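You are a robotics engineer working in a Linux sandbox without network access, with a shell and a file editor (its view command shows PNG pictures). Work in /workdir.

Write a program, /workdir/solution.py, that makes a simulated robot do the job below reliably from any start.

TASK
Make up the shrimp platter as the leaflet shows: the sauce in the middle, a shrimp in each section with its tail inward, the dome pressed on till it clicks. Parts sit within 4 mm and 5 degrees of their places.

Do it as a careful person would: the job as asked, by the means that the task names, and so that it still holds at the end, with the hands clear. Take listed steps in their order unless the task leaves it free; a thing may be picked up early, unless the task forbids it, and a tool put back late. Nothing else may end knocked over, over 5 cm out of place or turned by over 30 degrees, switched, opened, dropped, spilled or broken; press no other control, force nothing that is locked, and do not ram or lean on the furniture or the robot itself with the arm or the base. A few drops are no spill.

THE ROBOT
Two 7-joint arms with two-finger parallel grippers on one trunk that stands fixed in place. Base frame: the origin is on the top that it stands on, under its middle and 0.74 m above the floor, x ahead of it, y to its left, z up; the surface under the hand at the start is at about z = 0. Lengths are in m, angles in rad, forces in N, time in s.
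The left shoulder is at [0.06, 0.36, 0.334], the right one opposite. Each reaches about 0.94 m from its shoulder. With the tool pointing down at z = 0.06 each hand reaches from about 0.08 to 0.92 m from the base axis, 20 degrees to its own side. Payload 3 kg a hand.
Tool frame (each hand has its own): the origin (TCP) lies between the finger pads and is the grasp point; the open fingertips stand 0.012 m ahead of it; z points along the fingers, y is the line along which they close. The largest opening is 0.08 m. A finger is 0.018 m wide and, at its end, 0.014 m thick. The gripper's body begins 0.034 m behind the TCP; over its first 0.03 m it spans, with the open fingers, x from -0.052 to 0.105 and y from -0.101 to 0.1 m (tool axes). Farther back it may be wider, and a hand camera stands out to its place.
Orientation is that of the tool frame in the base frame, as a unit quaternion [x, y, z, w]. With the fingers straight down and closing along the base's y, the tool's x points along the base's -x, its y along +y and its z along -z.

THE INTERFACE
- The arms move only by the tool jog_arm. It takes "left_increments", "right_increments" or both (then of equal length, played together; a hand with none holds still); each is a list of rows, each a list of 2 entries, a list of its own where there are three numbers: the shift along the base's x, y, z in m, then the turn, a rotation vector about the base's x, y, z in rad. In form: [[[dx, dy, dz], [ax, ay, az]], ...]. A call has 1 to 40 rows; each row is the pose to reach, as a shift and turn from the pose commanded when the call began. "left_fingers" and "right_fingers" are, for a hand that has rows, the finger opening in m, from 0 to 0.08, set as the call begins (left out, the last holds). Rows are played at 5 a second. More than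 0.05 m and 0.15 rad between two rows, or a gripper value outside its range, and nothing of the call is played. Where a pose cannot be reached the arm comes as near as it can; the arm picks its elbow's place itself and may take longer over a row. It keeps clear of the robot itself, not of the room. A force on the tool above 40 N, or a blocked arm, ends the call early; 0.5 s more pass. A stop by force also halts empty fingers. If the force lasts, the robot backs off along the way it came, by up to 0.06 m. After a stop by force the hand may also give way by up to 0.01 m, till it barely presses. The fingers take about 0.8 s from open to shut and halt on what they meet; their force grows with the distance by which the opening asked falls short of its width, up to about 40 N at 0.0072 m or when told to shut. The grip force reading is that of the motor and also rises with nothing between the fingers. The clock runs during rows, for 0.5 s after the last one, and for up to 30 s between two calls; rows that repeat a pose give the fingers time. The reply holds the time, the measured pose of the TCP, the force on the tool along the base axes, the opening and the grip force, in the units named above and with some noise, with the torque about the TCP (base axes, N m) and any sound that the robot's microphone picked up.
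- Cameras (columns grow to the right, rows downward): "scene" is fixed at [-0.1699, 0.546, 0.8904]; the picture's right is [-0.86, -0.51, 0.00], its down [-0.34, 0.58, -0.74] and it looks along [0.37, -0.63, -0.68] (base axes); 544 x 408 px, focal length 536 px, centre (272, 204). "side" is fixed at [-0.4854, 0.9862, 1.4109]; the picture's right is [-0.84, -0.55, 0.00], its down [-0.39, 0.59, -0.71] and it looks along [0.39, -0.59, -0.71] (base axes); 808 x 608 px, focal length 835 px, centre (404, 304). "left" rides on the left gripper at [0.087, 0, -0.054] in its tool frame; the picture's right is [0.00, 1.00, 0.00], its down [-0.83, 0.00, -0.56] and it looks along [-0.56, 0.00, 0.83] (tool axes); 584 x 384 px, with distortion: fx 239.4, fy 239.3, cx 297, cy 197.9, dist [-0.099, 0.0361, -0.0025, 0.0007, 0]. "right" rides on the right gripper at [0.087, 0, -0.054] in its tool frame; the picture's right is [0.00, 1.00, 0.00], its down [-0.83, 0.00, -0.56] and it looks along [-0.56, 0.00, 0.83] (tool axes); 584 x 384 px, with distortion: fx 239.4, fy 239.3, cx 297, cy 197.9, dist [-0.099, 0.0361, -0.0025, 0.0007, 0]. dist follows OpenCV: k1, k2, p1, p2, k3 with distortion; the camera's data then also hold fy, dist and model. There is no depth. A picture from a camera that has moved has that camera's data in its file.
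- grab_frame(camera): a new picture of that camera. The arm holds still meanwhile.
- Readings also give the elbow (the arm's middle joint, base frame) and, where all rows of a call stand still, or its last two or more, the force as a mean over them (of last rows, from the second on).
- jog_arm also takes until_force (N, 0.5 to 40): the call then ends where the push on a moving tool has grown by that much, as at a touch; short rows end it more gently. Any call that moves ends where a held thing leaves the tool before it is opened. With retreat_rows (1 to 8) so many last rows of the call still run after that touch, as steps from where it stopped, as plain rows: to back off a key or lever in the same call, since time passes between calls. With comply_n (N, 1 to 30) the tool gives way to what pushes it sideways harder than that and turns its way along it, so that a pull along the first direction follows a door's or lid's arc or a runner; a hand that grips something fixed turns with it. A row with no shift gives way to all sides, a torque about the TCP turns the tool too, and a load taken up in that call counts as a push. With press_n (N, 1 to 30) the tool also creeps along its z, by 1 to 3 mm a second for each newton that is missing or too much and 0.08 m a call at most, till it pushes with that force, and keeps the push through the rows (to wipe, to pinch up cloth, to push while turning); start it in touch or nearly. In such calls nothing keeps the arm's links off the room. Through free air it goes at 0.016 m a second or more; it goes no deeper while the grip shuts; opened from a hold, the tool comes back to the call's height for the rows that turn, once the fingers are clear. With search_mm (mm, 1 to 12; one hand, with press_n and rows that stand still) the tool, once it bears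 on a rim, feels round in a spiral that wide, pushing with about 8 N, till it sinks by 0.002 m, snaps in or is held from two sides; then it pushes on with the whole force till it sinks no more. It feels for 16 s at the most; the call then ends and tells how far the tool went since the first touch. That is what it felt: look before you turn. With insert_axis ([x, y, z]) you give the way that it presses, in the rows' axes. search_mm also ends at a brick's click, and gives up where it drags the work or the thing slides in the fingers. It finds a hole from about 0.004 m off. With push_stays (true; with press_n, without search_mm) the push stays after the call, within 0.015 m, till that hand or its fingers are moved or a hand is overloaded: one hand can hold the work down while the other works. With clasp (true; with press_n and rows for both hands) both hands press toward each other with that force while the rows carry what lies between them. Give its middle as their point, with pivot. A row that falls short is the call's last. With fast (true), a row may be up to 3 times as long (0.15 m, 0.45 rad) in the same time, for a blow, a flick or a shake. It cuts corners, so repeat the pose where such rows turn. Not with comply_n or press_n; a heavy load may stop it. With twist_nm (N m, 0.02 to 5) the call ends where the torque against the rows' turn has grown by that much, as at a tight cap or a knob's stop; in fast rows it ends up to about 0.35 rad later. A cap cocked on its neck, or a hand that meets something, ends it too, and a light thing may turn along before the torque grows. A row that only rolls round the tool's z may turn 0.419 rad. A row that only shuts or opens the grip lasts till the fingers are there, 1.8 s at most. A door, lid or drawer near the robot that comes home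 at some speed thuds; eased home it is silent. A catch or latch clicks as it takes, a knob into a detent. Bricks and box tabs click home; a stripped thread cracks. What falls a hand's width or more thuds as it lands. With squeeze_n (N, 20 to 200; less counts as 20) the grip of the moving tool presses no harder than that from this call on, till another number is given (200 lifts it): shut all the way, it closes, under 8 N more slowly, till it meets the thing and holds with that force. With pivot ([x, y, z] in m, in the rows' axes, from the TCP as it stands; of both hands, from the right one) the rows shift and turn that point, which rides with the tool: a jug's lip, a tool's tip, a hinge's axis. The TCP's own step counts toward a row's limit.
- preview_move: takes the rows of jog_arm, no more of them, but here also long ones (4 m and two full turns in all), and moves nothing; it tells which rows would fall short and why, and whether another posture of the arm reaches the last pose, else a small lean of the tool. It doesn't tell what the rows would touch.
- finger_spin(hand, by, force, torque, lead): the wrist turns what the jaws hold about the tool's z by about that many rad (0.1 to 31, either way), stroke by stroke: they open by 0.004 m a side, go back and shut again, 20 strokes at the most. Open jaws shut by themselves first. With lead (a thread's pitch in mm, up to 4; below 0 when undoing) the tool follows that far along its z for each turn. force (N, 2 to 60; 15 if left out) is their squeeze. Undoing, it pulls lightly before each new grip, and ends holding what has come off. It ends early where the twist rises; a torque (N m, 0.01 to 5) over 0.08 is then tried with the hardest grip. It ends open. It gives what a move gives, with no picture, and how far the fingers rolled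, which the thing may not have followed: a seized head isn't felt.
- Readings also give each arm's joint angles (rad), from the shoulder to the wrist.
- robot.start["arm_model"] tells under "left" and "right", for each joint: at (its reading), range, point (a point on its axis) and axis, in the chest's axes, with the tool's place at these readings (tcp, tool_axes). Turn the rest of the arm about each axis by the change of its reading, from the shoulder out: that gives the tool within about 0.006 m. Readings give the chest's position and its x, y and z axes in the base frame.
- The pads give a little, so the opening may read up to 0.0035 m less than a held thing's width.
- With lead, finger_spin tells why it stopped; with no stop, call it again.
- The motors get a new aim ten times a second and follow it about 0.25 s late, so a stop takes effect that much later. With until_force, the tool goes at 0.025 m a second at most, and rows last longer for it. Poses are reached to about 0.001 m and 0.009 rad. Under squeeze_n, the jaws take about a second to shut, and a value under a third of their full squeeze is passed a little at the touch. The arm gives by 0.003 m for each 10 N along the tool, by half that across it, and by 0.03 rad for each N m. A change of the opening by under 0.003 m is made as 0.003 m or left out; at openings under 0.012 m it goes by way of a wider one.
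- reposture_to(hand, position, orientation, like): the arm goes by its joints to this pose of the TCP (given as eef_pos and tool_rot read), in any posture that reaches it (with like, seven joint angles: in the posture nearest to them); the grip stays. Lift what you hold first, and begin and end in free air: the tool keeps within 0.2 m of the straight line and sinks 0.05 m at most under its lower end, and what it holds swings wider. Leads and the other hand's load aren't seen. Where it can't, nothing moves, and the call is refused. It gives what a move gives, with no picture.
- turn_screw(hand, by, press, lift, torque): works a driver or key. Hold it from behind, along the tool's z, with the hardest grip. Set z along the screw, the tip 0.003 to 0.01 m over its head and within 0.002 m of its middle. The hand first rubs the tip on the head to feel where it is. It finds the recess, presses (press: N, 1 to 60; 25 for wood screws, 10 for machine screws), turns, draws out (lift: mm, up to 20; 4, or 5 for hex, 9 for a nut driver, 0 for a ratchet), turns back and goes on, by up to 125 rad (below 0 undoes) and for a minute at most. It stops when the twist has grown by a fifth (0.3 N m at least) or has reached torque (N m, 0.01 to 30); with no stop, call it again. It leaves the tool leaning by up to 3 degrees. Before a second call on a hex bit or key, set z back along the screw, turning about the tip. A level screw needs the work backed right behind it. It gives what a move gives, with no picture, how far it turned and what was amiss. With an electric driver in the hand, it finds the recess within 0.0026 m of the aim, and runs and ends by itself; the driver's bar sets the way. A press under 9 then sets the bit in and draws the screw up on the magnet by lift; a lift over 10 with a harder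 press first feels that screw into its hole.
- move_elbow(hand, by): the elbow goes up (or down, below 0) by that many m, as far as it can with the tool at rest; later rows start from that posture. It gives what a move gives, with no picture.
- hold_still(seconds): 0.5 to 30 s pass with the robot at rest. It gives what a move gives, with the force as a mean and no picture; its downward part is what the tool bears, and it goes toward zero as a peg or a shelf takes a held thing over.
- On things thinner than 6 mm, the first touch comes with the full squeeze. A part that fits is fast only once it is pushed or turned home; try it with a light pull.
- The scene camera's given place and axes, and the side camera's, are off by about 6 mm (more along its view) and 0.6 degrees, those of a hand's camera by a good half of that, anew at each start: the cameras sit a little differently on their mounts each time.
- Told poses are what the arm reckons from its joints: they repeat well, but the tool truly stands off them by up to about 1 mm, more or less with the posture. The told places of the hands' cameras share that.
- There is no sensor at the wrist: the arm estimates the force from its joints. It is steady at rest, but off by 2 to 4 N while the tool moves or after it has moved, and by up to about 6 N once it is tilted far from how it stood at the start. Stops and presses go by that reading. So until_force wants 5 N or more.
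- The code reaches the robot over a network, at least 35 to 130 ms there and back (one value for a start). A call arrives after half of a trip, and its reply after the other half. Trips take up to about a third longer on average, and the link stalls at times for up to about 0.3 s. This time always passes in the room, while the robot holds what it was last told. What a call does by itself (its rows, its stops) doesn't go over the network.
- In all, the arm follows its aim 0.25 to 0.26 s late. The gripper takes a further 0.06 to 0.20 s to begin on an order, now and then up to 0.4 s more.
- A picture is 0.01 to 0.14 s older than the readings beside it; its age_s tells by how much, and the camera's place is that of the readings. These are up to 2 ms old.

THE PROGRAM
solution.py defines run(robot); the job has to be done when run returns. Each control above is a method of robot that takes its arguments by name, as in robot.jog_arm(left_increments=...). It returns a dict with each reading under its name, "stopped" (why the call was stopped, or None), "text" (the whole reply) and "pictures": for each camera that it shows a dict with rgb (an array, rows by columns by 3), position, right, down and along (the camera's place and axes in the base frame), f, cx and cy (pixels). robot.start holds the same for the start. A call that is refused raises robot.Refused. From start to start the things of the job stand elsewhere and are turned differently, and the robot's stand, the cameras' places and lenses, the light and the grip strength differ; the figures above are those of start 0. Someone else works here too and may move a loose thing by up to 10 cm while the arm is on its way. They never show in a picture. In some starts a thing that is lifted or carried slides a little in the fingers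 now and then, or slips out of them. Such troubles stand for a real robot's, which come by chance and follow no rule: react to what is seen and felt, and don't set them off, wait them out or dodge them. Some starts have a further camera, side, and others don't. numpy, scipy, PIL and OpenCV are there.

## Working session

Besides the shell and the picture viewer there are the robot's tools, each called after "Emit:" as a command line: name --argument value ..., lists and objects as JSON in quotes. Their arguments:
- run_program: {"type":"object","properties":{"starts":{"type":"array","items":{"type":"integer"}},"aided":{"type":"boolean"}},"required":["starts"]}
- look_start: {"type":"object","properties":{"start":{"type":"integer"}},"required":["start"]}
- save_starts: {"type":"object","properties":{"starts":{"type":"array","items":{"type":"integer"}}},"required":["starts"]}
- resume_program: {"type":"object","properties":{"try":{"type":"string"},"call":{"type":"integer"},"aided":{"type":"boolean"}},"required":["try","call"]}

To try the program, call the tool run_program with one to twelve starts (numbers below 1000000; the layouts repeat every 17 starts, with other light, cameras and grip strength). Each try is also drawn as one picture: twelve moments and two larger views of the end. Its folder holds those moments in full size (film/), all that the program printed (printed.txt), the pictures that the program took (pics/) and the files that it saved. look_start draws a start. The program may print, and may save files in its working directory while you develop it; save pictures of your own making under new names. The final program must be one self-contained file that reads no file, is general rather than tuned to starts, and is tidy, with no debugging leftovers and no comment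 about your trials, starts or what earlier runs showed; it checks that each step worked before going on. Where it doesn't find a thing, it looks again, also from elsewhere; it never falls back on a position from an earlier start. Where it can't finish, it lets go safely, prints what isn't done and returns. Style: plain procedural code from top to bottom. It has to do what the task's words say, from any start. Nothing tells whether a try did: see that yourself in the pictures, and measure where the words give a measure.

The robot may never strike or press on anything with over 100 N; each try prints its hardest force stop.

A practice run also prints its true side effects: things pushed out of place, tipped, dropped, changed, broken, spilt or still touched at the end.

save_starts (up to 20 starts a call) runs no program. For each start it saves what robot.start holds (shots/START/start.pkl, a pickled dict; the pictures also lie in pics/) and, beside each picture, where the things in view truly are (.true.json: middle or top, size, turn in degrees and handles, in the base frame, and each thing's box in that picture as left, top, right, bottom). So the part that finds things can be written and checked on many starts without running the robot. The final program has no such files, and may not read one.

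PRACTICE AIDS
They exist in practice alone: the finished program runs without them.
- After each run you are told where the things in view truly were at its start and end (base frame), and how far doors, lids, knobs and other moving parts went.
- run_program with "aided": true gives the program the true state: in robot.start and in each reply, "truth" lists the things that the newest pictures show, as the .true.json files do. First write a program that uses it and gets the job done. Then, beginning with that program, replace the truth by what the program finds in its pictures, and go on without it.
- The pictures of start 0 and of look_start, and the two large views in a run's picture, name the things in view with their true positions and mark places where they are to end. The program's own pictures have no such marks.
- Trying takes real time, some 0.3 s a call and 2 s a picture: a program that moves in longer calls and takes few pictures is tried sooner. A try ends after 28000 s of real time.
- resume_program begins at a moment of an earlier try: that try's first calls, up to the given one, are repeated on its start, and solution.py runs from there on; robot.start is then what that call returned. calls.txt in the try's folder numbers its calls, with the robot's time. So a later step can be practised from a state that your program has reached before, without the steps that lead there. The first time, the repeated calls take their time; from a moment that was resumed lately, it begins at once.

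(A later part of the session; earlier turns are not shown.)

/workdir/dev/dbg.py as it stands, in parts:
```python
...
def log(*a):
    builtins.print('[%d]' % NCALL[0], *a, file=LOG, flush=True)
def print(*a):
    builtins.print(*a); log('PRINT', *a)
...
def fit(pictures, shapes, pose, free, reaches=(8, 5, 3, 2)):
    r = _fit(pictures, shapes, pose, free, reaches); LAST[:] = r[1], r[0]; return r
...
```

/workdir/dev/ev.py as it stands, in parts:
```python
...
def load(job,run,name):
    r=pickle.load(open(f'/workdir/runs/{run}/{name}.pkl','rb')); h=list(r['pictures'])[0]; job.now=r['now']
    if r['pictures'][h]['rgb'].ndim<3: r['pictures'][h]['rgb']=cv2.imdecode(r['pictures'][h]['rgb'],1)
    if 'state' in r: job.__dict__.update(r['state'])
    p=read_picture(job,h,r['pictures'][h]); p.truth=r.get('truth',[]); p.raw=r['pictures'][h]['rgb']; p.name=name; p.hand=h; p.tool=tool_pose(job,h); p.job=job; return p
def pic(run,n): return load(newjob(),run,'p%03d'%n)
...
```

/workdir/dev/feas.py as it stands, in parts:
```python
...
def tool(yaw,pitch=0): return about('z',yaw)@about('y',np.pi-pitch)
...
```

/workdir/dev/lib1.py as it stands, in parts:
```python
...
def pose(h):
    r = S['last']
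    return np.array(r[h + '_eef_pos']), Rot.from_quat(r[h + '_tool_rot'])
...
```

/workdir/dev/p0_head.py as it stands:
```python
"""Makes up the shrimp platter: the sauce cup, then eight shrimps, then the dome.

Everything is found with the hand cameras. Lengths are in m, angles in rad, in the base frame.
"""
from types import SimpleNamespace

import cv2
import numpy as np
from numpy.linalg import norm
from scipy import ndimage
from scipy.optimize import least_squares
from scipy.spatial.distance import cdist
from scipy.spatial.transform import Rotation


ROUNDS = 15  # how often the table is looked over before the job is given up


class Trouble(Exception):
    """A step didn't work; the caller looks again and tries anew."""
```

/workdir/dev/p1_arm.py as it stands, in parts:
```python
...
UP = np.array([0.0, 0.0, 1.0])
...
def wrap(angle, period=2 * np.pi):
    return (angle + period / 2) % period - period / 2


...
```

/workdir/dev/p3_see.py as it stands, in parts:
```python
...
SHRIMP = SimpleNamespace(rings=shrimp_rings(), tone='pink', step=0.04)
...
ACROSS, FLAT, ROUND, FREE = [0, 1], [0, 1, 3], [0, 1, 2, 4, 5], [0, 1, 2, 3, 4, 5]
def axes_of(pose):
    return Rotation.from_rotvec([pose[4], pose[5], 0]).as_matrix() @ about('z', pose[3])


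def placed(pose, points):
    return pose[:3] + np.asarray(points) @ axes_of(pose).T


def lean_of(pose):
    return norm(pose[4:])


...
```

View /workdir/runs/019_start1/film.png

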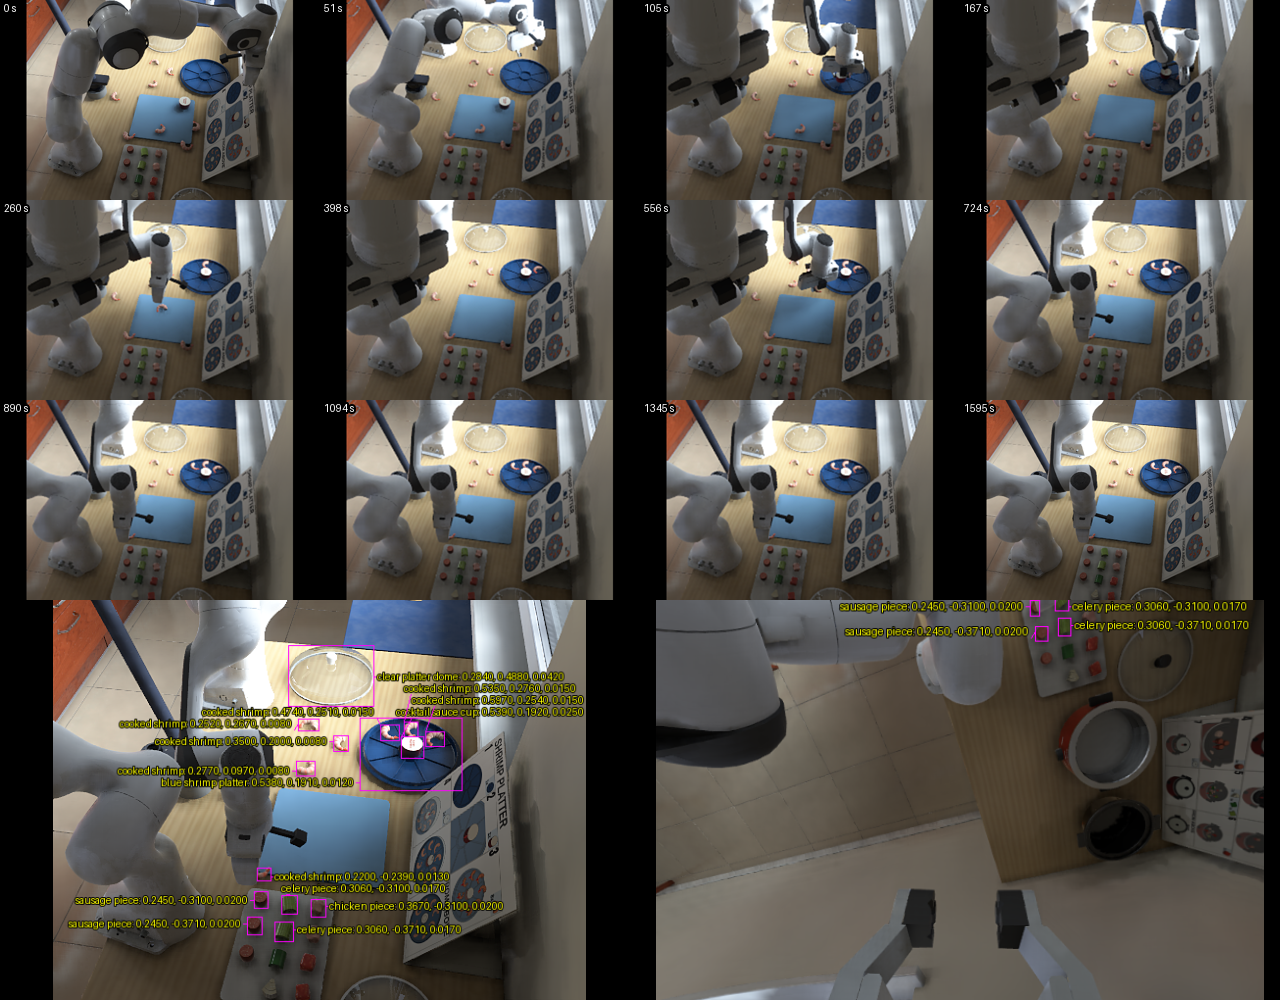

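```bash
cd /workdir/dev; ./lg 019_start1 75 157 | grep -v PP; ./lg 019_start1 215 233;  ./lg 019_start1 274 280; ./lg 019_start1 300 520 "choose\|PRINT\|STOP\|SHORT\|REFUSED\|way cost\|found" | head -24
```

```text
[75] locate sauce cup pic [14] (0.540 0.191 0.007 y-179.5) moved 1.3 share 1.00 err [ 1. -1. -0.] yaw 0.0 REL [1. 1.5] 0.0
[75] CH (0.358 -0.184 0.005 y-110.0) left place op 30 dir 95 pitch 0 cost 0.9 rise 1.5 [ 1. 0.6 0. 1.9 -0. 0.6 -0.8]
[79] LS [15] (0.431 -0.163 0.008 y-105.8) moved 76.6 share 0.98 err [0.6 0. 0. ] yaw 0.2 
[79] CH (0.431 -0.163 0.008 y-105.8) left place op 30 dir 95 pitch 0 cost 0.0 rise 0.0 [ 0.9 0.6 0. 1.8 -0. 0.7 -0.8]
[82] LS [16] (0.431 -0.163 0.008 y-106.4) moved 0.4 share 0.98 err [ 0.6 -0.4 0. ] yaw -0.4 
[85] LS [17] (0.431 -0.163 0.008 y-106.3) moved 0.4 share 0.98 err [ 0.9 -0.1 0. ] yaw -0.3 
[88] feel 0.4 [ 0.4 -0.1 -0.1] z 23.6 F [-0.6 0.4 1.9]
[89] fingers 16.5 -> 20.3 12 N
[102] IH 19 shrimp shift 3.9 lean 4.0 share 0.91 gap 20.3 | before err [ 3.3 1.3 -3.4] yaw -0.6 | seen err [ 4.9 0.5 -4.7] yaw 3.2
[104] feel 0.6 [ 0.1 0.1 -0.6] z 27.2 F [-1.4 -0.4 2.2]
[105] fingers 26.0 -> 26.3 0 N
[108] LS [20] (0.622 0.192 0.007 y1.9) moved 4.0 share 0.89 err [ 0.2 -0.8 0. ] yaw -0.1 REL [-3.2 -2.1] -0.1
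[108] CH (0.622 0.192 0.007 y1.9) left place op 27 dir 95 pitch 0 follow 0.30 cost 1.5 rise 0.0 [ 0.5 0.5 -0.2 2.1 -0. 0.6 0.5]
[111] LS [21] (0.622 0.192 0.007 y1.5) moved 0.1 share 0.90 err [ 0.2 -0.7 0. ] yaw -0.5 REL [-3.3 -2.1] -0.5
[114] LS [22] (0.622 0.192 0.007 y1.0) moved 0.2 share 0.78 err [ 0.1 -0.5 0. ] yaw -1.0 REL [-3.4 -1.9] -1.0
[117] feel 0.6 [-0.4 -0.4 -0.3] z 22.7 F [-1.5 0.6 2.1]
[118] fingers 16.5 -> 20.4 12 N
[121] IH 23 shrimp shift 1.9 lean 2.5 share 0.92 gap 20.3 | before err [-0.3 0.2 -0.3] yaw -2.5 tilt 2 | seen err [ 0.2 0.6 -0.6] yaw -0.0 tilt 2
[128] IH 24 shrimp shift 2.8 lean 5.6 share 0.96 gap 20.3 | before err [ 0.7 -0.7 -0.3] yaw -3.3 tilt 2 | seen err [ 1.6 -1.4 -0.1] yaw -4.6 tilt 2
[130] feel 0.3 [ 0.1 -0.3 0.1] z 24.0 F [-1.5 1.3 1.5]
[131] fingers 26.0 -> 26.3 0 N
[134] LS [25] (0.535 0.275 0.007 y95.2) moved 1.9 share 0.94 err [ 0.7 -0.5 0. ] yaw -0.8 REL [-0.4 -1.7] 3.2
[134] CH (0.535 0.275 0.007 y95.2) left place op 27 dir 95 pitch 0 follow 0.30 cost 1.5 rise 0.0 [0.2 0.3 0. 2.4 0.1 0.6 1.9]
[137] LS [26] (0.535 0.275 0.007 y95.2) moved 0.2 share 0.97 err [ 0.7 -0.4 0. ] yaw -0.8 REL [-0.3 -1.7] 3.2
[140] LS [27] (0.535 0.275 0.007 y95.0) moved 0.1 share 0.97 err [ 0.6 -0.4 0. ] yaw -1.0 REL [-0.3 -1.6] 3.0
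[143] feel 0.7 [-0. -0.3 -0.7] z 23.1 F [-2.2 0.7 1.8]
[144] fingers 16.5 -> 20.2 12 N
[147] IH 28 shrimp shift 2.2 lean 5.0 share 0.89 gap 20.2 | before err [ 0.2 -0.7 -1.1] yaw 1.1 tilt 3 | seen err [ 1.3 -0.6 -0.9] yaw -2.5 tilt 3
[151] IH 29 shrimp shift 1.9 lean 3.8 share 0.97 gap 20.2 | before err [-0.3 -0.5 -0.6] yaw 0.8 tilt 3 | seen err [ 0.4 0.4 -1.3] yaw -1.3 tilt 3
[153] feel 0.6 [ 0.4 -0.4 -0.3] z 24.3 F [-2.2 0.7 1. ]
[154] fingers 26.0 -> 26.1 0 N
[157] LS [30] (0.535 0.275 0.007 y92.2) moved 1.7 share 0.92 err [ 0.5 -0.3 0. ] yaw -0.8 REL [-0.2 -1.5] 0.2
[157] CH (0.514 -0.138 0.005 y-80.0) left fetch [ 17. -17. 7.] op 31 dir 180 pitch 0 cost 5.9 rise 1.5 [ 0.9 0.7 -0. 1.7 0. 0.8 1. ]
[221] IH 39 shrimp shift 9.7 APPLIED lean 12.9 share 0.84 gap 20.4 | before err [-0.3 -0.7 -0.1] yaw -2.0 | seen err [1. 4.5 4.3] yaw -10.0
[221] PP [39] (0.539 0.189 0.000 y2.0) [0. 0.] share 0.87
[223] feel 0.5 [-0. 0.2 -0.5] z 33.1 F [-1.2 -0.2 1.9]
[224] fingers 26.0 -> 26.3 0 N
[227] PP [40] (0.539 0.189 0.000 y2.0) [0. 0.] share 0.92
[227] LS [40] (0.599 0.247 0.009 y58.6 l6.2) moved 16.1 share 0.93 err [ 0.6 -0.1 0.7] yaw 0.6 tilt 7 REL [-2.4 -6.4] 11.6
[227] CH (0.599 0.247 0.009 y58.6 l6.2) left place op 27 dir -85 pitch 0 follow 0.30 cost 1.5 rise 0.0 [ 0.1 0.4 0.1 2.2 0. 0.6 -1.9]
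[229] SHORT 5.1 []
[231] LS [41] (0.599 0.246 0.008 y58.5 l6.1) moved 1.6 share 0.93 err [ 0.5 -0.7 -0.8] yaw 0.5 tilt 7 REL [-3. -6.8] 11.5
[232] STOP jog_arm stopped in row 2 (left hand): the force on the tool passed its limit at 44 N (th '' {'left_fingers': 0.027}
[232] PRINT stopped in row 2 (left hand): the force on the tool passed its limit at 44 N 
[274] PP [48, 49, 50, 51, 52] (0.539 0.189 0.000 y0.0) [-0. 0.] share 0.97
[274] locate sauce cup pic [48, 49, 50, 51, 52] (0.540 0.191 0.007 y0.0) moved 2.2 share 0.93 REL [1.3 1.5] -0.0
[274] LS [48, 49, 50, 51, 52] (0.535 0.275 0.007 y92.1) moved 2.1 share 0.93 REL [-0.6 -1.5] 0.3
[274] LS [48, 49, 50, 51, 52] (0.600 0.246 0.008 y57.9 l6.7) moved 3.7 share 0.91 REL [-2.9 -6.7] 11.1
[274] found 8 upturned 0 platter (0.539 0.189 0.000 y1.7) board [ 358. -111.] [254. 280.] mount [-1. -0.3 1.9 1.5 2.9 3.9] [-1.6 -2.5 -2.4 5.9 -0.3 -1.4]
[274] CH (0.600 0.246 0.008 y57.9 l6.7) left place op 27 dir 95 pitch 0 follow 0.30 cost 2.0 rise 0.9 [0.1 0.4 0.1 2.2 0. 0.5 1.3]
[278] LS [53] (0.600 0.246 0.008 y57.8 l7.4) moved 0.7 share 0.95 err [ 0.8 -0.3 -0.9] yaw -0.2 tilt 7 REL [-2.4 -6.4] 11.0
[279] STOP jog_arm stopped in row 2 (left hand): the force on the tool passed its limit at 40 N (th '' {'left_fingers': 0.027}
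[279] PRINT stopped in row 2 (left hand): the force on the tool passed its limit at 40 N 
[322] found 8 upturned 0 platter (0.539 0.189 0.000 y1.7) board [ 358. -111.] [254. 280.] mount [-0.8 -0.3 2. 1.6 2.1 4.6] [-1.6 -2.6 -2.6 5.6 0. -2.6]
[322] CH (0.600 0.246 0.009 y57.7 l6.2) left place op 30 dir 95 pitch 8 follow 0.00 cost 3.6 rise 3.7 [ 0.4 0.4 -0.2 2.3 -0. 0.5 1.4]
[326] CH (0.600 0.247 0.007 y57.9 l7.3) left place op 27 dir 95 pitch 0 follow 0.30 cost 2.9 rise 2.3 [ 0. 0.4 0.2 2.2 -0. 0.5 1.3]
[350] CH (0.478 -0.252 0.005 y-180.0) left place op 30 dir -85 pitch 0 cost 0.9 rise 1.5 [ 1. 0.9 -0. 1.3 0. 0.9 1.1]
[355] CH (0.479 -0.249 0.004 y172.8 l16.4) left place op 27 dir -85 pitch 0 follow 0.30 cost 1.5 rise 0.0 [ 1. 1.2 -0.1 0.8 -0. 1.3 1. ]
[386] CH (0.479 0.133 0.007 y-128.6) left place op 27 dir -85 pitch 0 follow 0.30 cost 1.5 rise 0.0 [ 0.4 0.2 0. 2.5 -0. 0.3 1.5]
[416] CH (0.340 -0.060 0.008 y32.7) left place op 30 dir -85 pitch 0 cost 0.0 rise 0.0 [ 1. 0.3 0. 2.4 -0. 0.4 -1.5]
[446] CH (0.475 0.246 0.007 y140.4) left place op 27 dir -85 pitch 0 follow 0.30 cost 1.5 rise 0.0 [-0. 0.2 0.3 2.6 0.1 0.4 -0.5]
[475] CH (0.483 0.128 0.007 y-131.3) right place op 27 dir -85 pitch 0 follow 0.30 cost 1.5 rise 0.0 [ 1. 0.6 -0.1 1.8 -0. 0.7 -0. ]
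[506] CH (0.222 -0.240 0.005 y-180.0) left place op 30 dir 95 pitch 0 cost 4.9 rise 1.5 [ 1.3 0.6 0. 1.9 -0. 0.7 -1.7]
[513] CH (0.221 -0.237 0.001 y175.8 l13.6) left place op 27 dir 95 pitch 0 follow 0.30 cost 3.3 rise 3.0 [ 1.7 0.6 -0.4 2. -0. 0.6 -1.7]
[513] REF it found no way there [-0.4 -0.5 0. 1.6 0. 2.3 -0. ]
[514] REF it found no way there [-0.4 -0.5 0. 1.6 0. 2.3 -0. ]
[514] REF it found no way there [-0.2 -0.5 0. 1.6 0. 2.3 -0. ]
[515] REF it found no way there [-0.4 -0.5 0. 1.6 0. 2.3 -0. ]
[516] REF it found no way there [-1.2 -0.5 0. 1.6 0. 2.3 -0. ]
[516] REF it found no way there [-0.6 -0.5 -0.1 1.6 -0. 2.3 0.1]
[516] REF it found no way there [-0.4 -0.5 -0.1 1.6 -0. 2.3 0.1]
[517] REF it found no way there [-0.6 -0.5 -0.1 1.6 -0. 2.3 0.1]
[518] REF it found no way there [-1.2 -0.5 0. 1.6 0. 2.3 -0. ]
[518] REF it found no way there [-0.6 -0.5 -0.2 1.6 -0.1 2.3 0.1]
[519] REF it found no way there [-1.2 -0.5 0. 1.6 0. 2.3 -0. ]
[519] REF it found no way there [-0.6 -0.5 -0.2 1.6 -0.1 2.3 0.2]
[520] REF it found no way there [-1.2 -0.5 0. 1.6 0. 2.3 -0. ]
```

```bash
cd /workdir/dev; W=150 ./lg 019_start6 0 2200 "choose\|PRINT\|STOP\|SHORT\|way cost\|APPL" | sed 's/ pitch 0//; s/ follow 0.30//; s/ \[[-0-9. ]*\]$//' | head -90
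```

```text
[51] choose sauce cup (0.486 -0.096 0.006 y0.0) right place [ 0. 0. 21.5] op 76 dir 60 cost 0.0 rise 0.0
[87] CH (0.356 -0.134 0.005 y-180.0) right place op 30 dir 95 cost 0.9 rise 1.5
[101] IH 18 shrimp shift 13.0 APPLIED lean 6.7 share 0.96 gap 20.1 | before err [0.9 1.5 0.1] yaw 3.1 | seen err [-6.2 1. -7.2] yaw 4.7
[117] CH (0.396 0.227 0.007 y37.2) right place op 27 dir 95 cost 1.5 rise 0.0
[130] IH 23 shrimp shift 8.2 APPLIED lean 4.4 share 0.97 gap 20.1 | before err [-0. -2.1 -1.2] yaw 2.2 tilt 1 | seen err [ 2.8 2.5 -5.7] yaw -0.3 tilt
[143] CH (0.397 0.113 0.007 y-47.4) right place op 27 dir 95 cost 1.5 rise 0.0
[160] IH 29 shrimp shift 6.0 APPLIED lean 4.0 share 0.93 gap 20.1 | before err [-1.4 -0.4 -0.8] yaw 1.7 tilt 2 | seen err [ 1.9 -0.9 -4.4] yaw -0.2 ti
[166] CH (0.397 0.112 0.007 y-47.5) right place op 27 dir -85 cost 1.5 rise 0.0
[181] IH 33 shrimp shift 13.2 APPLIED lean 18.0 share 0.60 gap 20.1 | before err [-1.8 -1.3 -0.1] yaw -0.2 tilt 3 | seen err [ 5.7 -0.2 4.9] yaw -12.2
[186] IH 34 shrimp shift 17.2 APPLIED lean 20.6 share 0.68 gap 19.8 | before err [-0.8 -1.6 -1. ] yaw -0.7 tilt 3 | seen err [6.6 5.5 7.6] yaw -12.0 t
[192] CH (0.425 0.158 0.008 y9.5 l8.3) right place op 30 dir -85 cost 0.8 rise 1.3
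[210] IH 39 shrimp shift 11.1 APPLIED lean 10.6 share 0.83 gap 20.1 | before err [-0. -1.6 -1.2] yaw 2.0 | seen err [0.7 4.8 4.9] yaw -0.7
[216] CH (0.404 0.228 0.007 y45.2) right place op 27 dir -85 cost 1.5 rise 0.0
[228] CH (0.404 0.228 0.007 y45.2) right place op 27 dir 95 cost 1.5 rise 0.0
[243] IH 45 shrimp shift 5.9 APPLIED lean 3.6 share 0.96 gap 20.1 | before err [-0.1 -0.7 -0. ] yaw 2.5 tilt 1 | seen err [ 1.8 2. -3.9] yaw 0.2 tilt 
[257] CH (0.397 0.113 0.007 y-47.1) left place op 27 dir 95 cost 1.5 rise 0.0
[282] IH 51 shrimp shift 5.6 APPLIED lean 4.8 share 0.96 gap 19.8 | before err [-0.5 -0.7 -0.7] yaw -2.1 tilt 3 | seen err [ 2.6 3. -3. ] yaw -0.7 til
[288] CH (0.278 -0.146 0.005 y-100.0) left place op 30 dir 95 cost 0.9 rise 1.5
[303] IH 55 shrimp shift 7.8 APPLIED lean 1.6 share 1.00 gap 19.8 | before err [-0.3 0.3 0.1] yaw -1.7 tilt 3 | seen err [-2.6 -5.7 -4.1] yaw -0.6 til
[317] CH (0.320 -0.016 0.005 y-180.0) left place op 30 dir -85 cost 0.9 rise 1.5
[331] IH 60 shrimp shift 5.2 APPLIED lean 5.1 share 1.00 gap 19.8 | before err [ 0.6 -0.3 0.3] yaw 0.9 tilt 3 | seen err [ 2.7 -1.2 -2.4] yaw -0.3 til
[342] IH 61 shrimp shift 6.3 APPLIED lean 15.9 share 0.72 gap 19.5 | before err [-2.8 0.5 -1.7] yaw 0.1 tilt 7 | seen err [-1. 2.5 1.5] yaw -4.7 tilt 
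[348] CH (0.428 0.167 0.007 y3.8) right place op 27 dir 95 cost 1.5 rise 0.0
[365] IH 65 shrimp shift 5.8 APPLIED lean 3.0 share 0.93 gap 20.1 | before err [-1. -1. -0.4] yaw 1.1 tilt 1 | seen err [ 2.7 0.4 -3.8] yaw -0.1 tilt 
[375] CH (0.423 0.170 0.007 y-1.7) right place op 27 dir -85 cost 1.5 rise 0.0
[391] IH 70 shrimp shift 8.1 APPLIED lean 10.6 share 0.69 gap 19.8 | before err [-0.4 -1.8 -0.9] yaw -0.6 tilt 2 | seen err [1.2 2.2 1.9] yaw -7.2 til
[405] IH 71 shrimp shift 10.1 APPLIED lean 3.9 share 0.96 gap 19.8 | before err [-3.1 0.6 2.2] yaw -7.1 tilt 3 | seen err [ 0.4 -2.8 -4.7] yaw -3.1 ti
[409] CH (0.340 -0.060 0.008 y111.0) left place op 30 dir -85 cost 0.0 rise 0.0
[426] IH 74 shrimp shift 5.2 APPLIED lean 2.8 share 0.98 gap 20.1 | before err [ 0.6 -0.9 0.2] yaw 0.6 | seen err [-0.7 -3.9 -2.1] yaw -1.8
[434] IH 75 shrimp shift 13.7 APPLIED lean 13.6 share 0.71 gap 20.1 | before err [-3. 1.7 -2. ] yaw -1.2 | seen err [3.9 4.6 5.9] yaw -13.4
[440] CH (0.436 -0.206 0.005 y-80.0) right place op 30 dir 95 cost 1.0 rise 1.6
[457] IH 79 shrimp shift 8.3 APPLIED lean 6.0 share 0.95 gap 20.1 | before err [-1.4 1.3 -0.5] yaw 3.2 | seen err [-0.1 -3.3 -5.3] yaw 1.3
[475] CH (0.341 0.253 0.007 y85.8) right place op 27 dir 95 cost 1.5 rise 0.0
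[488] IH 84 shrimp shift 5.6 APPLIED lean 4.8 share 0.95 gap 19.8 | before err [ 1.3 -0.9 -0.4] yaw 1.8 tilt 2 | seen err [-0.1 2.2 -3. ] yaw -1.7 til
[498] CH (0.342 0.254 0.007 y90.4) right place op 27 dir -85 cost 1.5 rise 0.0
[513] IH 89 shrimp shift 7.6 APPLIED lean 13.7 share 0.71 gap 19.8 | before err [ 1.1 0.6 -0.2] yaw -1.3 tilt 1 | seen err [-1.6 1.2 2. ] yaw -4.7 til
[530] IH 90 shrimp shift 9.4 APPLIED lean 2.3 share 0.96 gap 19.8 | before err [-1.5 -0.5 2. ] yaw -5.2 tilt 1 | seen err [ 1.2 -0.8 -3. ] yaw -0.1 ti
[534] CH (0.340 -0.060 0.008 y139.1) right place op 30 dir -85 cost 0.0 rise 0.0
[547] CH (0.338 -0.059 0.008 y140.0) left place op 30 dir 95 cost 0.0 rise 0.0
[565] IH 95 shrimp shift 9.5 APPLIED lean 9.1 share 0.80 gap 20.1 | before err [ 0.7 -0.5 -0.2] yaw -2.5 tilt 3 | seen err [-4.1 5.6 -3.5] yaw -5.5 ti
[577] CH (0.268 -0.240 0.005 y20.0) left place op 30 dir -85 cost 0.9 rise 1.5
[592] IH 99 shrimp shift 6.3 APPLIED lean 2.9 share 0.88 gap 20.1 | before err [-1.1 -1.1 -0.8] yaw 2.0 | seen err [-4.9 -0.8 -3.7] yaw -1.9
[604] IH 100 shrimp shift 11.1 APPLIED lean 11.1 share 0.83 gap 20.1 | before err [ 4.2 1.3 -3.1] yaw -1.8 | seen err [ 0.6 -3.5 4.3] yaw -3.0
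[610] CH (0.276 0.113 0.007 y-132.1) right place op 27 dir 95 cost 1.5 rise 0.0
[646] CH (0.498 -0.202 0.005 y-70.0) right fetch [ 2. -6. 7.] op 70 dir 150 cost 5.9 rise 1.5
[660] STOP jog_arm stopped in row 6 (right hand): the held thing left the tool
[660] PRINT the shrimp has slipped out of the fingers
[717] CH (0.498 -0.204 0.005 y-80.0) left fetch [ 17. -17. 7.] op 31 dir 180 cost 5.9 rise 1.5
[733] IH 123 shrimp shift 13.9 APPLIED lean 36.8 share 0.71 gap 18.0 | before err [ 0.4 -0.8 -0.5] yaw 0.0 | seen err [2.2 2.5 1.1] yaw -5.2
[747] IH 124 shrimp shift 39.6 APPLIED lean 106.3 share 0.37 gap 17.7 | before err [-2.8 -0.4 1.6] yaw -4.7 | seen err [ 13.4 -20.3 12.8] yaw 19.2
[751] CH (0.420 -0.060 0.008 y47.4) right place op 30 dir 95 cost 0.0 rise 0.0
[768] IH 127 shrimp shift 8.1 APPLIED lean 4.9 share 0.94 gap 20.1 | before err [-0.3 -1. -0.4] yaw 2.5 tilt 1 | seen err [ 2.6 3.5 -5. ] yaw 1.1 tilt
[778] IH 128 shrimp shift 6.1 APPLIED lean 7.4 share 0.85 gap 20.1 | before err [-2.8 2.6 -5.3] yaw 0.6 tilt 1 | seen err [-1.5 1.6 -6.5] yaw 3.9 tilt
[784] CH (0.282 0.231 0.007 y128.8) right place op 27 dir 95 cost 1.5 rise 0.0
[808] CH (0.182 -0.194 0.005 y-160.0) left place op 30 dir 95 cost 0.0 rise 0.0
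[830] IH 137 shrimp shift 6.6 APPLIED lean 3.5 share 0.97 gap 20.1 | before err [ 0.1 0.2 -0.1] yaw -2.1 | seen err [-5.4 -0.7 -2.7] yaw -4.2
[845] CH (0.340 0.089 0.007 y-88.9) right place op 27 dir -85 cost 1.5 rise 0.0
[864] IH 142 shrimp shift 8.5 APPLIED lean 13.3 share 0.75 gap 19.8 | before err [-2.1 -0.3 -0.2] yaw 0.1 tilt 2 | seen err [ 1.7 -0.8 2. ] yaw -6.9 t
[873] IH 143 shrimp shift 11.0 APPLIED lean 3.1 share 0.94 gap 19.8 | before err [-1.9 -0.5 2.1] yaw -6.4 tilt 2 | seen err [ 2. -1.7 -4.8] yaw -1.0 t
[877] CH (0.420 -0.060 0.008 y136.6) right place op 30 dir -85 cost 0.0 rise 0.0
[899] IH 147 shrimp shift 18.3 APPLIED lean 12.0 share 0.50 gap 19.8 | before err [-0.4 0.5 -0.5] yaw -0.7 tilt 1 | seen err [-10.7 -2.4 9.6] yaw -13.
[905] CH (0.122 0.024 0.005 y-130.0) right place op 30 dir 95 pitch 8 cost 0.7 rise 0.0
[919] IH 151 shrimp shift 6.4 APPLIED lean 3.6 share 0.92 gap 19.8 | before err [ 0.6 0.7 -0. ] yaw 3.1 | seen err [-3. -1.7 -3.6] yaw -1.6
[931] CH (0.283 0.113 0.007 y-135.8) right place op 27 dir -85 cost 1.5 rise 0.0
[946] IH 156 shrimp shift 10.3 APPLIED lean 9.7 share 0.61 gap 20.1 | before err [-1.9 2.3 -0.9] yaw -1.3 tilt 3 | seen err [-2.6 -2.4 3.9] yaw -5.8 t
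[954] IH 157 shrimp shift 14.1 APPLIED lean 8.6 share 1.00 gap 19.8 | before err [-2.3 3.2 4.1] yaw -5.5 tilt 5 | seen err [ 2. -4.1 -6.5] yaw -2.5 ti
[958] CH (0.420 -0.060 0.008 y119.5) right place op 30 dir -85 cost 0.0 rise 0.0
[970] CH (0.418 -0.059 0.008 y120.3) left place op 30 dir 95 cost 0.0 rise 0.0
[987] IH 162 shrimp shift 13.2 APPLIED lean 3.3 share 0.90 gap 20.1 | before err [ 0.5 -0.1 -0.9] yaw -2.1 tilt 2 | seen err [-4.8 7.7 -6.1] yaw 3.7 t
[997] IH 163 shrimp shift 9.4 APPLIED lean 3.7 share 0.84 gap 20.1 | before err [-0.1 -9.2 -6.2] yaw 3.4 tilt 2 | seen err [-1.1 -3.3 -2.5] yaw -1.4 t
[1003] CH (0.340 0.088 0.007 y-91.4) left place op 27 dir 95 cost 1.5 rise 0.0
[1021] IH 168 shrimp shift 15.6 APPLIED lean 22.3 share 0.77 gap 20.1 | before err [-0.3 0. -0.3] yaw -2.3 tilt 1 | seen err [-2.2 3.1 5.8] yaw -13.7 
[1027] CH (0.345 0.084 0.007 y-74.5) right place op 27 dir -85 cost 1.5 rise 0.0
[1047] IH 172 shrimp shift 9.8 APPLIED lean 14.7 share 0.77 gap 20.1 | before err [-0.5 0.2 -1.2] yaw -0.8 tilt 2 | seen err [ 1.2 -0.2 2.7] yaw -0.5 
[1054] IH 173 shrimp shift 5.2 APPLIED lean 10.7 share 0.75 gap 19.8 | before err [0.2 1.3 3.5] yaw -0.1 tilt 2 | seen err [1.4 0.8 4.8] yaw 6.8 tilt 
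[1059] CH (0.397 0.116 0.007 y-47.2) left place op 27 dir -85 cost 23.9 rise 4.0
[1075] CH (0.397 0.117 0.007 y-46.2) right place op 27 dir 95 cost 23.9 rise 4.0
[1090] PRINT the shrimp has slipped out of the fingers
[1144] CH (0.398 0.111 0.007 y-47.5) right place op 27 dir -85 cost 3.5 rise 3.3
[1159] STOP jog_arm stopped in row 2 (right hand): the held thing left the tool
[1159] PRINT the shrimp has slipped out of the fingers
[1211] CH (0.425 0.161 0.008 y12.0 l5.8) right place op 27 dir 95 cost 1.5 rise 0.0
[1221] CH (0.426 0.162 0.004 y11.2 l7.2) right place op 27 dir 95 cost 24.4 rise 4.8
[1234] IH 208 shrimp shift 6.4 APPLIED lean 5.8 share 0.95 gap 20.1 | before err [-0.7 -0.7 -3.1] yaw 0.6 tilt 8 | seen err [ 2.9 1.3 -6.2] yaw 2.7 ti
[1244] CH (0.421 0.169 0.007 y-4.0) right place op 27 dir 95 cost 1.5 rise 0.0
[1262] IH 214 shrimp shift 5.1 APPLIED lean 3.9 share 0.95 gap 19.8 | before err [-0.8 -1.2 -0.1] yaw 1.6 tilt 2 | seen err [ 1.6 0.3 -3. ] yaw -0.6 t
[1268] CH (0.424 0.169 0.007 y-1.4) left place op 27 dir 95 cost 1.5 rise 0.0
[1290] IH 219 shrimp shift 5.1 APPLIED lean 1.9 share 0.95 gap 19.8 | before err [-0.3 -0.8 -0.3] yaw 0.6 tilt 1 | seen err [ 3.5 0.4 -2.9] yaw 1.3 ti
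[1296] CH (0.397 0.228 0.007 y43.6) left place op 27 dir 95 cost 1.5 rise 0.0
[1315] IH 224 shrimp shift 6.0 APPLIED lean 4.3 share 0.96 gap 19.8 | before err [ 0.7 -0.5 -0.3] yaw 0.1 tilt 1 | seen err [ 3.7 3.4 -3.2] yaw 0.5 ti
```

```bash
cd /workdir/dev; sed -n '/^def project/,$p' p3_see.py; sed -n '1,/^def read_picture/p' p3_see.py; python3 - <<'E'
exec(open('ev.py').read())
p=pic('019_start6',18); print([o for o in p.truth if 'cooked' in o['name']][0])
E
du -sh /workdir/runs; df -h /workdir | tail -1
```

```text
def project(picture, P):
    """Pixel places of points; picture.mount tells how the camera truly sits, as a shift and a turn."""
    local = (P - picture.position) @ picture.axes - picture.mount[:3]
    local = local @ Rotation.from_rotvec(picture.mount[3:]).as_matrix()
    xy = local[..., :2] / np.maximum(local[..., 2:], 0.01)
    x, y = xy[..., 0], xy[..., 1]
    k1, k2, p1, p2, k3 = picture.dist
    r2 = np.minimum(x * x + y * y, 4)
    gain = 1 + r2 * (k1 + r2 * (k2 + r2 * k3))
    bent = np.stack([x * gain + 2 * p1 * x * y + p2 * (r2 + 2 * x * x),
                     y * gain + 2 * p2 * x * y + p1 * (r2 + 2 * y * y)], -1)
    return np.clip(picture.centre + picture.focal * bent, -3000, 3000)


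def pixels(image, uv):
    uv = uv.astype(np.float32)
    return cv2.remap(image, uv[..., 0], uv[..., 1], cv2.INTER_LINEAR)


def outline(picture, shape, pose):
    """Points of a shape that lie on its outline in the picture, with their pixel places and outward normals."""
    count = shape.rings.shape[1]
    points = shape.rings.reshape(-1, 3)
    uv = project(picture, placed(pose, points))
    hulls = [first + cv2.convexHull(uv[first:first + 2 * count].astype(np.float32), returnPoints=False)[:, 0]
             for first in range(0, len(points) - count, count)]
    found = []
    for hull in hulls:
        after = np.roll(hull, -1)
        sides = uv[after] - uv[hull]
        length = norm(sides, axis=1) + 1e-9
        along = np.r_[0, np.cumsum(length)]
        marks = np.arange(1e-6, along[-1], 2.0)
        k = np.searchsorted(along, marks) - 1
        part = ((marks - along[k]) / length[k])[:, None]
        found.append(np.c_[points[hull[k]] * (1 - part) + points[after[k]] * part,
                           uv[hull[k]] + sides[k] * part, sides[k, ::-1] * [1, -1] / length[k, None]])
    found = np.concatenate(found)
    found = found[pixels(picture.free, found[None, :, 3:5])[0] > 0.99]
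    for hull in hulls:
        normals = (np.roll(uv[hull], -1, 0) - uv[hull])[:, ::-1] * [1, -1]
        found = found[((found[:, 3:5] + 0.3 * found[:, 5:]) @ normals.T > (uv[hull] * normals).sum(1)).any(1)]
    found = found[::1 + len(found) // 300]
    return found[:, :3], found[:, 3:5], found[:, 5:]


def find_edges(picture, shape, pose, reach):
    """For each point of the outline: the edge within reach pixels across it, and whether that edge is clear."""
    points, uv, normals = outline(picture, shape, pose)
    if not len(points):
        return points, uv, normals, np.zeros(0, bool)
    across = np.arange(-reach - 4, reach + 4.01, 0.25)
    lines = uv[:, None] + across[:, None] * normals[:, None]
    tone = pixels(getattr(picture, shape.tone), lines)
    if shape.tone == 'pink':
        tone = np.minimum(tone, np.percentile(tone[:, :8], 60))
    step = ndimage.correlate1d(tone, np.r_[np.ones(10), 0, -np.ones(10)] / 10, axis=1)[:, 12:-12]
    rough = across[12:-12][(step * np.exp(-0.2 * (across[12:-12] / reach) ** 2)).argmax(1)]
    colour = pixels(picture.rgb, lines)
    if shape.tone == 'pink':
        colour -= 0.8 * colour.mean(2, keepdims=True)
    slope = norm(colour[:, 4:] - colour[:, :-4], axis=2) * np.exp(-0.5 * ((across[2:-2] - rough[:, None]) / 1.7) ** 2)
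    fine = across[2:-2][slope.argmax(1)]
    return points, uv + fine[:, None] * normals, normals, step.max(1) > shape.step


def misses(picture, pose, edges):
    points, uv, normals, clear = edges
    return ((project(picture, placed(pose, points)) - uv) * normals).sum(1)[clear]


def softened(errors, scale):
    """Errors that count less and less as they grow beyond a scale."""
    return np.sign(errors) * scale * np.sqrt(np.log1p((errors / scale) ** 2))


def fit(pictures, shapes, pose, free, reaches=(8, 5, 3, 2)):
    """Moves the free entries of a pose till the outline lies on the edges; also returns the share of it that does.

    Blur and shadows make a shrimp look thicker or thinner all round; that swell is found along with its pose.
    """
    pose, swell = np.array(pose, float), 0.0
    pairs = [(picture, shape) for picture in pictures for shape in shapes]
    unit = np.array([0.001, 0.001, 0.001, 0.04, 0.04, 0.04])[free]
    stiffness = np.r_[np.full(len(free), 0.2), 1 if shapes[0].tone == 'pink' else 100]
    for reach in reaches:
        edges = [find_edges(picture, shape, pose, reach) for picture, shape in pairs]
        if sum(edge[3].sum() for edge in edges) < 20:
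            return pose, 0.0

        def errors(change):
            trial = pose.copy()
            trial[free] += change[:-1] * unit
            off = np.concatenate([misses(pair[0], trial, edge) for pair, edge in zip(pairs, edges)]) + change[-1]
            return np.r_[softened(off, 0.25 * reach), stiffness * change]
        change = least_squares(errors, np.zeros(len(free) + 1), max_nfev=12).x
        pose[free] += change[:-1] * unit
        swell = change[-1]
    edges = [find_edges(picture, shape, pose, 4) for picture, shape in pairs]
    near = sum((abs(misses(pair[0], pose, edge) + swell) < 1.1).sum() for pair, edge in zip(pairs, edges))
    return pose, near / max(sum(len(edge[0]) for edge in edges), 40)


# ---------------------------------------------------------------- pictures and outlines

def circles(*rings):
    """Level rings, one for each (radius, height)."""
    angle = np.linspace(0, 2 * np.pi, 72, endpoint=False)
    return np.array([np.c_[r * np.cos(angle), r * np.sin(angle), np.full(72, z)] for r, z in rings])


def shrimp_rings():
    """Cross-sections from head to tail: inner x, y, outer x, y, height of the middle, half thickness (mm)."""
    cuts = np.array([[8.4, -13.5, 24.8, -19.4, 7.4, 7.9], [7.7, -11.2, 28.3, -10.4, 8.2, 9.2],
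                     [7.4, -6.1, 26, 2, 8.2, 8.8], [5.9, -3.1, 20.5, 10.3, 8.1, 8.5],
                     [1.3, 0.8, 10.8, 17.2, 7.7, 8.4], [-2.3, 1.8, -1, 18.5, 7, 7.5],
                     [-6, 1.8, -9.2, 16.6, 6.4, 6.6], [-10.9, -0.1, -18.1, 10.8, 5.7, 5.8],
                     [-14.1, -2, -21.6, 5.1, 4.6, 4.7], [-16.5, -5.3, -24.6, -3.4, 4, 3.4],
                     [-15.5, -9.4, -27.8, -12.1, 4.2, 2.4], [-14.7, -13.9, -27, -17.5, 2.2, 0.9]]) / 1000
    inner, outer = cuts[:, None, [0, 1, 4]], cuts[:, None, [2, 3, 4]]
    angle = np.linspace(0, 2 * np.pi, 24, endpoint=False)[:, None]
    return (inner + outer) / 2 + (outer - inner) / 2 * np.cos(angle) + cuts[:, 5, None, None] * np.sin(angle) * UP


# A shape is a chain of rings, with the tone in which it stands out and the least step of that tone at its edge.
# Its pose is x, y, z of the middle of its foot, the turn about its own axis, and its lean about x and y.
SHRIMP = SimpleNamespace(rings=shrimp_rings(), tone='pink', step=0.04)
UPTURNED = SimpleNamespace(rings=SHRIMP.rings * [1, -1, -1] + 0.016 * UP, tone='pink', step=0.04)
PLATTER = SimpleNamespace(rings=circles((0.120, 0), (0.134, 0.014), (0.120, 0.024)), tone='blue', step=0.15)
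CUP_LID = SimpleNamespace(rings=circles((0.0277, 0.0363), (0.0277, 0.0368)), tone='white', step=0.1)
DOME_RIM = SimpleNamespace(rings=circles((0.130, 0), (0.130, 0.007)), tone='white', step=0.04)
DOME_KNOB = SimpleNamespace(rings=circles((0.013, 0.066), (0.015, 0.084)), tone='white', step=0.06)
# The entries of a pose that a fit may change.
ACROSS, FLAT, ROUND, FREE = [0, 1], [0, 1, 3], [0, 1, 2, 4, 5], [0, 1, 2, 3, 4, 5]


def axes_of(pose):
    return Rotation.from_rotvec([pose[4], pose[5], 0]).as_matrix() @ about('z', pose[3])


def placed(pose, points):
    return pose[:3] + np.asarray(points) @ axes_of(pose).T


def lean_of(pose):
    return norm(pose[4:])


def read_picture(job, hand, shot):
{'name': 'cooked shrimp', 'centre': [0.121, 0.024, 0.008], 'size': [0.056, 0.036, 0.016], 'yaw': -132.0, 'tilt': 0, 'foot_top_z': [0.0, 0.016]}
2.9G	/workdir/runs
/dev/vda        252G  4.5G   77G   6% /
```

```bash
cd /workdir/dev; cat > ih_build.py <<'E'
# dataset of in-hand pictures: uncorrupted prediction, truth
exec(open('ev.py').read())
import re
D=[]
for run in ['018_start0','018_start2','019_start1','019_start3','019_start4','019_start6','019_start7','019_start9']:
    L=open(f'/workdir/runs/{run}/log.txt').read().split('\n'); first=None; use=None
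    for l in L:
        if 'choose' in l: use=l.split(') ')[1].split()[1]; dirn=int(re.search(r'dir (-?\d+)',l)[1]); first=None
        m=re.search(r'in hand pic (\d+) shrimp',l)
        if not m: continue
        n=int(m[1]); r=pickle.load(open(f'/workdir/runs/{run}/p{n:03d}.pkl','rb'))
        k=0 if first is None else 1
        if first is None: first=r['held'][0]
        if r['held'][2]: continue
        D.append((run,n,k,use,dirn,first))
pickle.dump(D,open('ih.pkl','wb')); print(len(D))
E
python3 ih_build.py; cat > ih.py <<'E'
exec(open('ev.py').read())
def predicted(p,inside):
    (p0,R0),pose=inside; pp,R=p.tool
    axes = R @ R0.T @ axes_of(pose)
    lean = np.cross(UP, axes[:, 2]) / np.sinc(np.arccos(min(axes[2, 2], 1)) / np.pi)
    level = Rotation.from_rotvec(-lean).as_matrix() @ axes
    return np.r_[pp + R @ R0.T @ (pose[:3] - p0), np.arctan2(level[1, 0], level[0, 0]), lean[:2]]
def err(p,pose):
    m=placed(pose,0.008*UP); T=[o for o in p.truth if 'cooked' in o['name']]
    o=min(T,key=lambda o:norm(o['centre']-m))
    return np.r_[(m-o['centre'])@p.tool[1]*1000, wrap(np.degrees(pose[3])-o['yaw'],360), o['tilt']]
D=pickle.load(open('ih.pkl','rb'))
E
cat > t1.py <<'E'
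exec(open('ih.py').read())
out=[]
for run,n,k,use,dirn,inside in D:
    if use!='place': continue
    p=pic(run,n); a=predicted(p,inside)
    if lean_of(a)>0.1: continue
    b,s=fit([p],[SHRIMP],a,FLAT,(8,5,3,2))
    out.append((run,n,k,p.hand,dirn,err(p,a),err(p,b),s))
pickle.dump(out,open('ih_out.pkl','wb'))
E
time python3 t1.py; cat > t2.py <<'E'
import pickle,numpy as np
np.set_printoptions(precision=1,suppress=True,linewidth=200)
O=pickle.load(open('ih_out.pkl','rb'))
for key in sorted({(o[0],o[3]) for o in O}):
    for k in (0,1):
        S=[o for o in O if (o[0],o[3])==key and o[2]==k]
        if len(S)<3: continue
        A=np.array([o[5][:4] for o in S]);B=np.array([o[6][:4] for o in S])
        print(key[0][4:],key[1][0],k,len(S),'pred',np.median(A,0),A.std(0),'flat',np.median(B,0),B.std(0),'share %.2f'%np.median([o[7] for o in S]))
print([ (o[0][4:],o[1],o[2],o[5].round(1).tolist()) for o in O if np.linalg.norm(o[5][:3])>3.2 or abs(o[5][3])>5][:30])
E
python3 t2.py
```

```text
851
start0 l 0 9 pred [ 0.4 -0.1  0.3  0.1] [0.7 0.5 0.4 1. ] flat [-0.1  0.4  0.3  0.8] [0.7 0.5 0.4 2.1] share 0.89
start0 l 1 9 pred [ 0.7  0.1  0.6 -0.2] [0.6 0.8 0.4 1. ] flat [0.6 0.6 0.6 1.2] [1.3 0.6 0.4 2.5] share 0.83
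start0 r 0 4 pred [-0.1 -0.8  0.5 -1.6] [0.4 0.6 0.5 1. ] flat [-0.8  0.5  0.6  2.2] [0.7 0.3 0.6 2.3] share 0.88
start0 r 1 4 pred [ 0.3 -1.2  0.  -1.9] [0.8 0.5 0.2 1.1] flat [ 0.6 -0.1  0.1  4. ] [1.3 0.4 0.3 2.6] share 0.79
start2 l 0 4 pred [-0.   0.1  0.1  0.3] [0.5 0.4 0.1 0.4] flat [-0.2  0.5  0.1  0.4] [0.4 0.6 0.1 2.3] share 0.94
start2 l 1 6 pred [0.2 0.1 0.4 0.9] [0.7 0.6 0.4 1. ] flat [-0.7  0.5  0.4  3. ] [1.1 0.5 0.5 4.4] share 0.74
start1 l 0 7 pred [-0.4  0.4  0.3  0.7] [0.6 0.5 0.3 2.2] flat [0.6 0.9 0.3 2.8] [1.6 0.6 0.3 2.6] share 0.88
start1 l 1 9 pred [-0.3  0.3  0.6 -0. ] [0.6 0.6 0.4 2.3] flat [ 0.5 -0.1  0.6  2.8] [1.5 0.9 0.5 3.2] share 0.74
start3 l 0 6 pred [ 0.  -0.3  0.3 -1.4] [0.8 0.4 0.4 1.3] flat [-0.7  0.2  0.3  1.8] [0.7 0.7 0.4 2.4] share 0.74
start3 l 1 6 pred [-0.2 -0.3  0.3 -1.4] [1.  0.2 0.3 1.2] flat [ 0.3 -0.3  0.4  1.8] [0.8 0.8 0.3 1.4] share 0.78
start3 r 0 48 pred [ 0.1 -0.1  0.4 -0.5] [0.7 0.8 0.4 1.5] flat [-0.5  0.   0.5  2.2] [1.1 0.6 0.4 2.8] share 0.80
start3 r 1 53 pred [-0.2 -0.   0.5 -0.5] [0.6 0.9 0.5 1.4] flat [-0.2 -0.1  0.5  2.4] [1.1 0.8 0.5 3.2] share 0.77
start4 l 0 16 pred [-0.1 -0.1  0.2 -0.4] [0.6 0.5 0.4 1.4] flat [-1.4  1.   0.3  0.8] [1.1 0.9 0.4 1.9] share 0.95
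start4 l 1 17 pred [-0.2  0.1  0.1 -0.2] [0.7 0.7 0.3 1.8] flat [-1.8  0.7  0.3  1.6] [1.6 0.9 0.3 2.8] share 0.88
start4 r 0 17 pred [ 0.2 -0.5  0.2  0.3] [0.7 1.  0.5 1.1] flat [ 0.3 -0.2  0.2  0.6] [1.1 0.3 0.5 1.9] share 0.84
start4 r 1 19 pred [ 0.3 -0.2  0.5  0.5] [0.8 1.  0.5 1. ] flat [ 0.7 -0.   0.6  0.8] [0.7 0.4 0.5 1.7] share 0.89
start6 l 0 23 pred [-0.3 -0.3  0.3 -0.2] [0.8 0.7 0.3 2. ] flat [-0.9 -0.5  0.3  1.4] [1.3 0.6 0.4 2.3] share 0.86
start6 l 1 23 pred [ 0.  -0.2  0.2  0.1] [0.6 0.8 0.5 1.9] flat [-0.6 -0.5  0.3  1.8] [1.  0.5 0.5 1.7] share 0.82
start6 r 0 29 pred [ 0.4 -0.4  0.4  1.1] [0.7 1.3 0.4 1.6] flat [ 1.8 -0.2  0.4 -0.7] [1.1 0.6 0.4 3.6] share 0.87
start6 r 1 33 pred [ 0.3 -0.   0.4  0.9] [0.8 1.1 0.7 1.4] flat [ 1.6 -0.   0.5  1.1] [1.2 0.5 0.7 2.3] share 0.84
start7 l 0 21 pred [-0.1 -0.1  0.4  0.5] [0.7 0.7 0.3 1.1] flat [-0.1  0.   0.4 -0.5] [1.  0.6 0.3 2. ] share 0.87
start7 l 1 21 pred [-0.1 -0.2  0.4  0.4] [0.8 0.6 0.4 1.2] flat [ 0.2  0.3  0.6 -0. ] [1.1 0.8 0.4 3.6] share 0.82
start7 r 0 23 pred [ 0.2 -0.1  0.3  0.3] [0.6 1.  0.4 1. ] flat [ 0.8 -0.4  0.4  0.4] [0.9 0.5 0.4 1.9] share 0.85
start7 r 1 23 pred [ 0.4 -0.1  0.2  0.6] [0.7 1.1 0.4 1. ] flat [ 1.2 -0.4  0.3  1.2] [1.1 0.5 0.4 2.5] share 0.87
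start9 l 0 64 pred [-0.3 -0.1  0.4  0.6] [0.7 0.7 0.4 1.8] flat [-0.2  0.1  0.5  2.2] [1.2 0.8 0.4 2.4] share 0.79
start9 l 1 64 pred [-0.1 -0.   0.4  0.5] [0.7 0.8 0.4 1.8] flat [0.1 0.4 0.5 2.3] [1.1 0.9 0.4 2.5] share 0.80
start9 r 0 125 pred [ 0.2 -0.1  0.4  0.2] [0.6 1.  0.4 1.2] flat [0.7 0.5 0.5 2. ] [1.2 0.7 0.4 3. ] share 0.78
start9 r 1 128 pred [ 0.2 -0.2  0.5  0.5] [0.7 1.  0.5 1.3] flat [0.7 0.5 0.6 2.3] [1.2 0.7 0.5 3.1] share 0.80
[]
real	0m37.856s
user	0m37.826s
sys	0m0.200s
```

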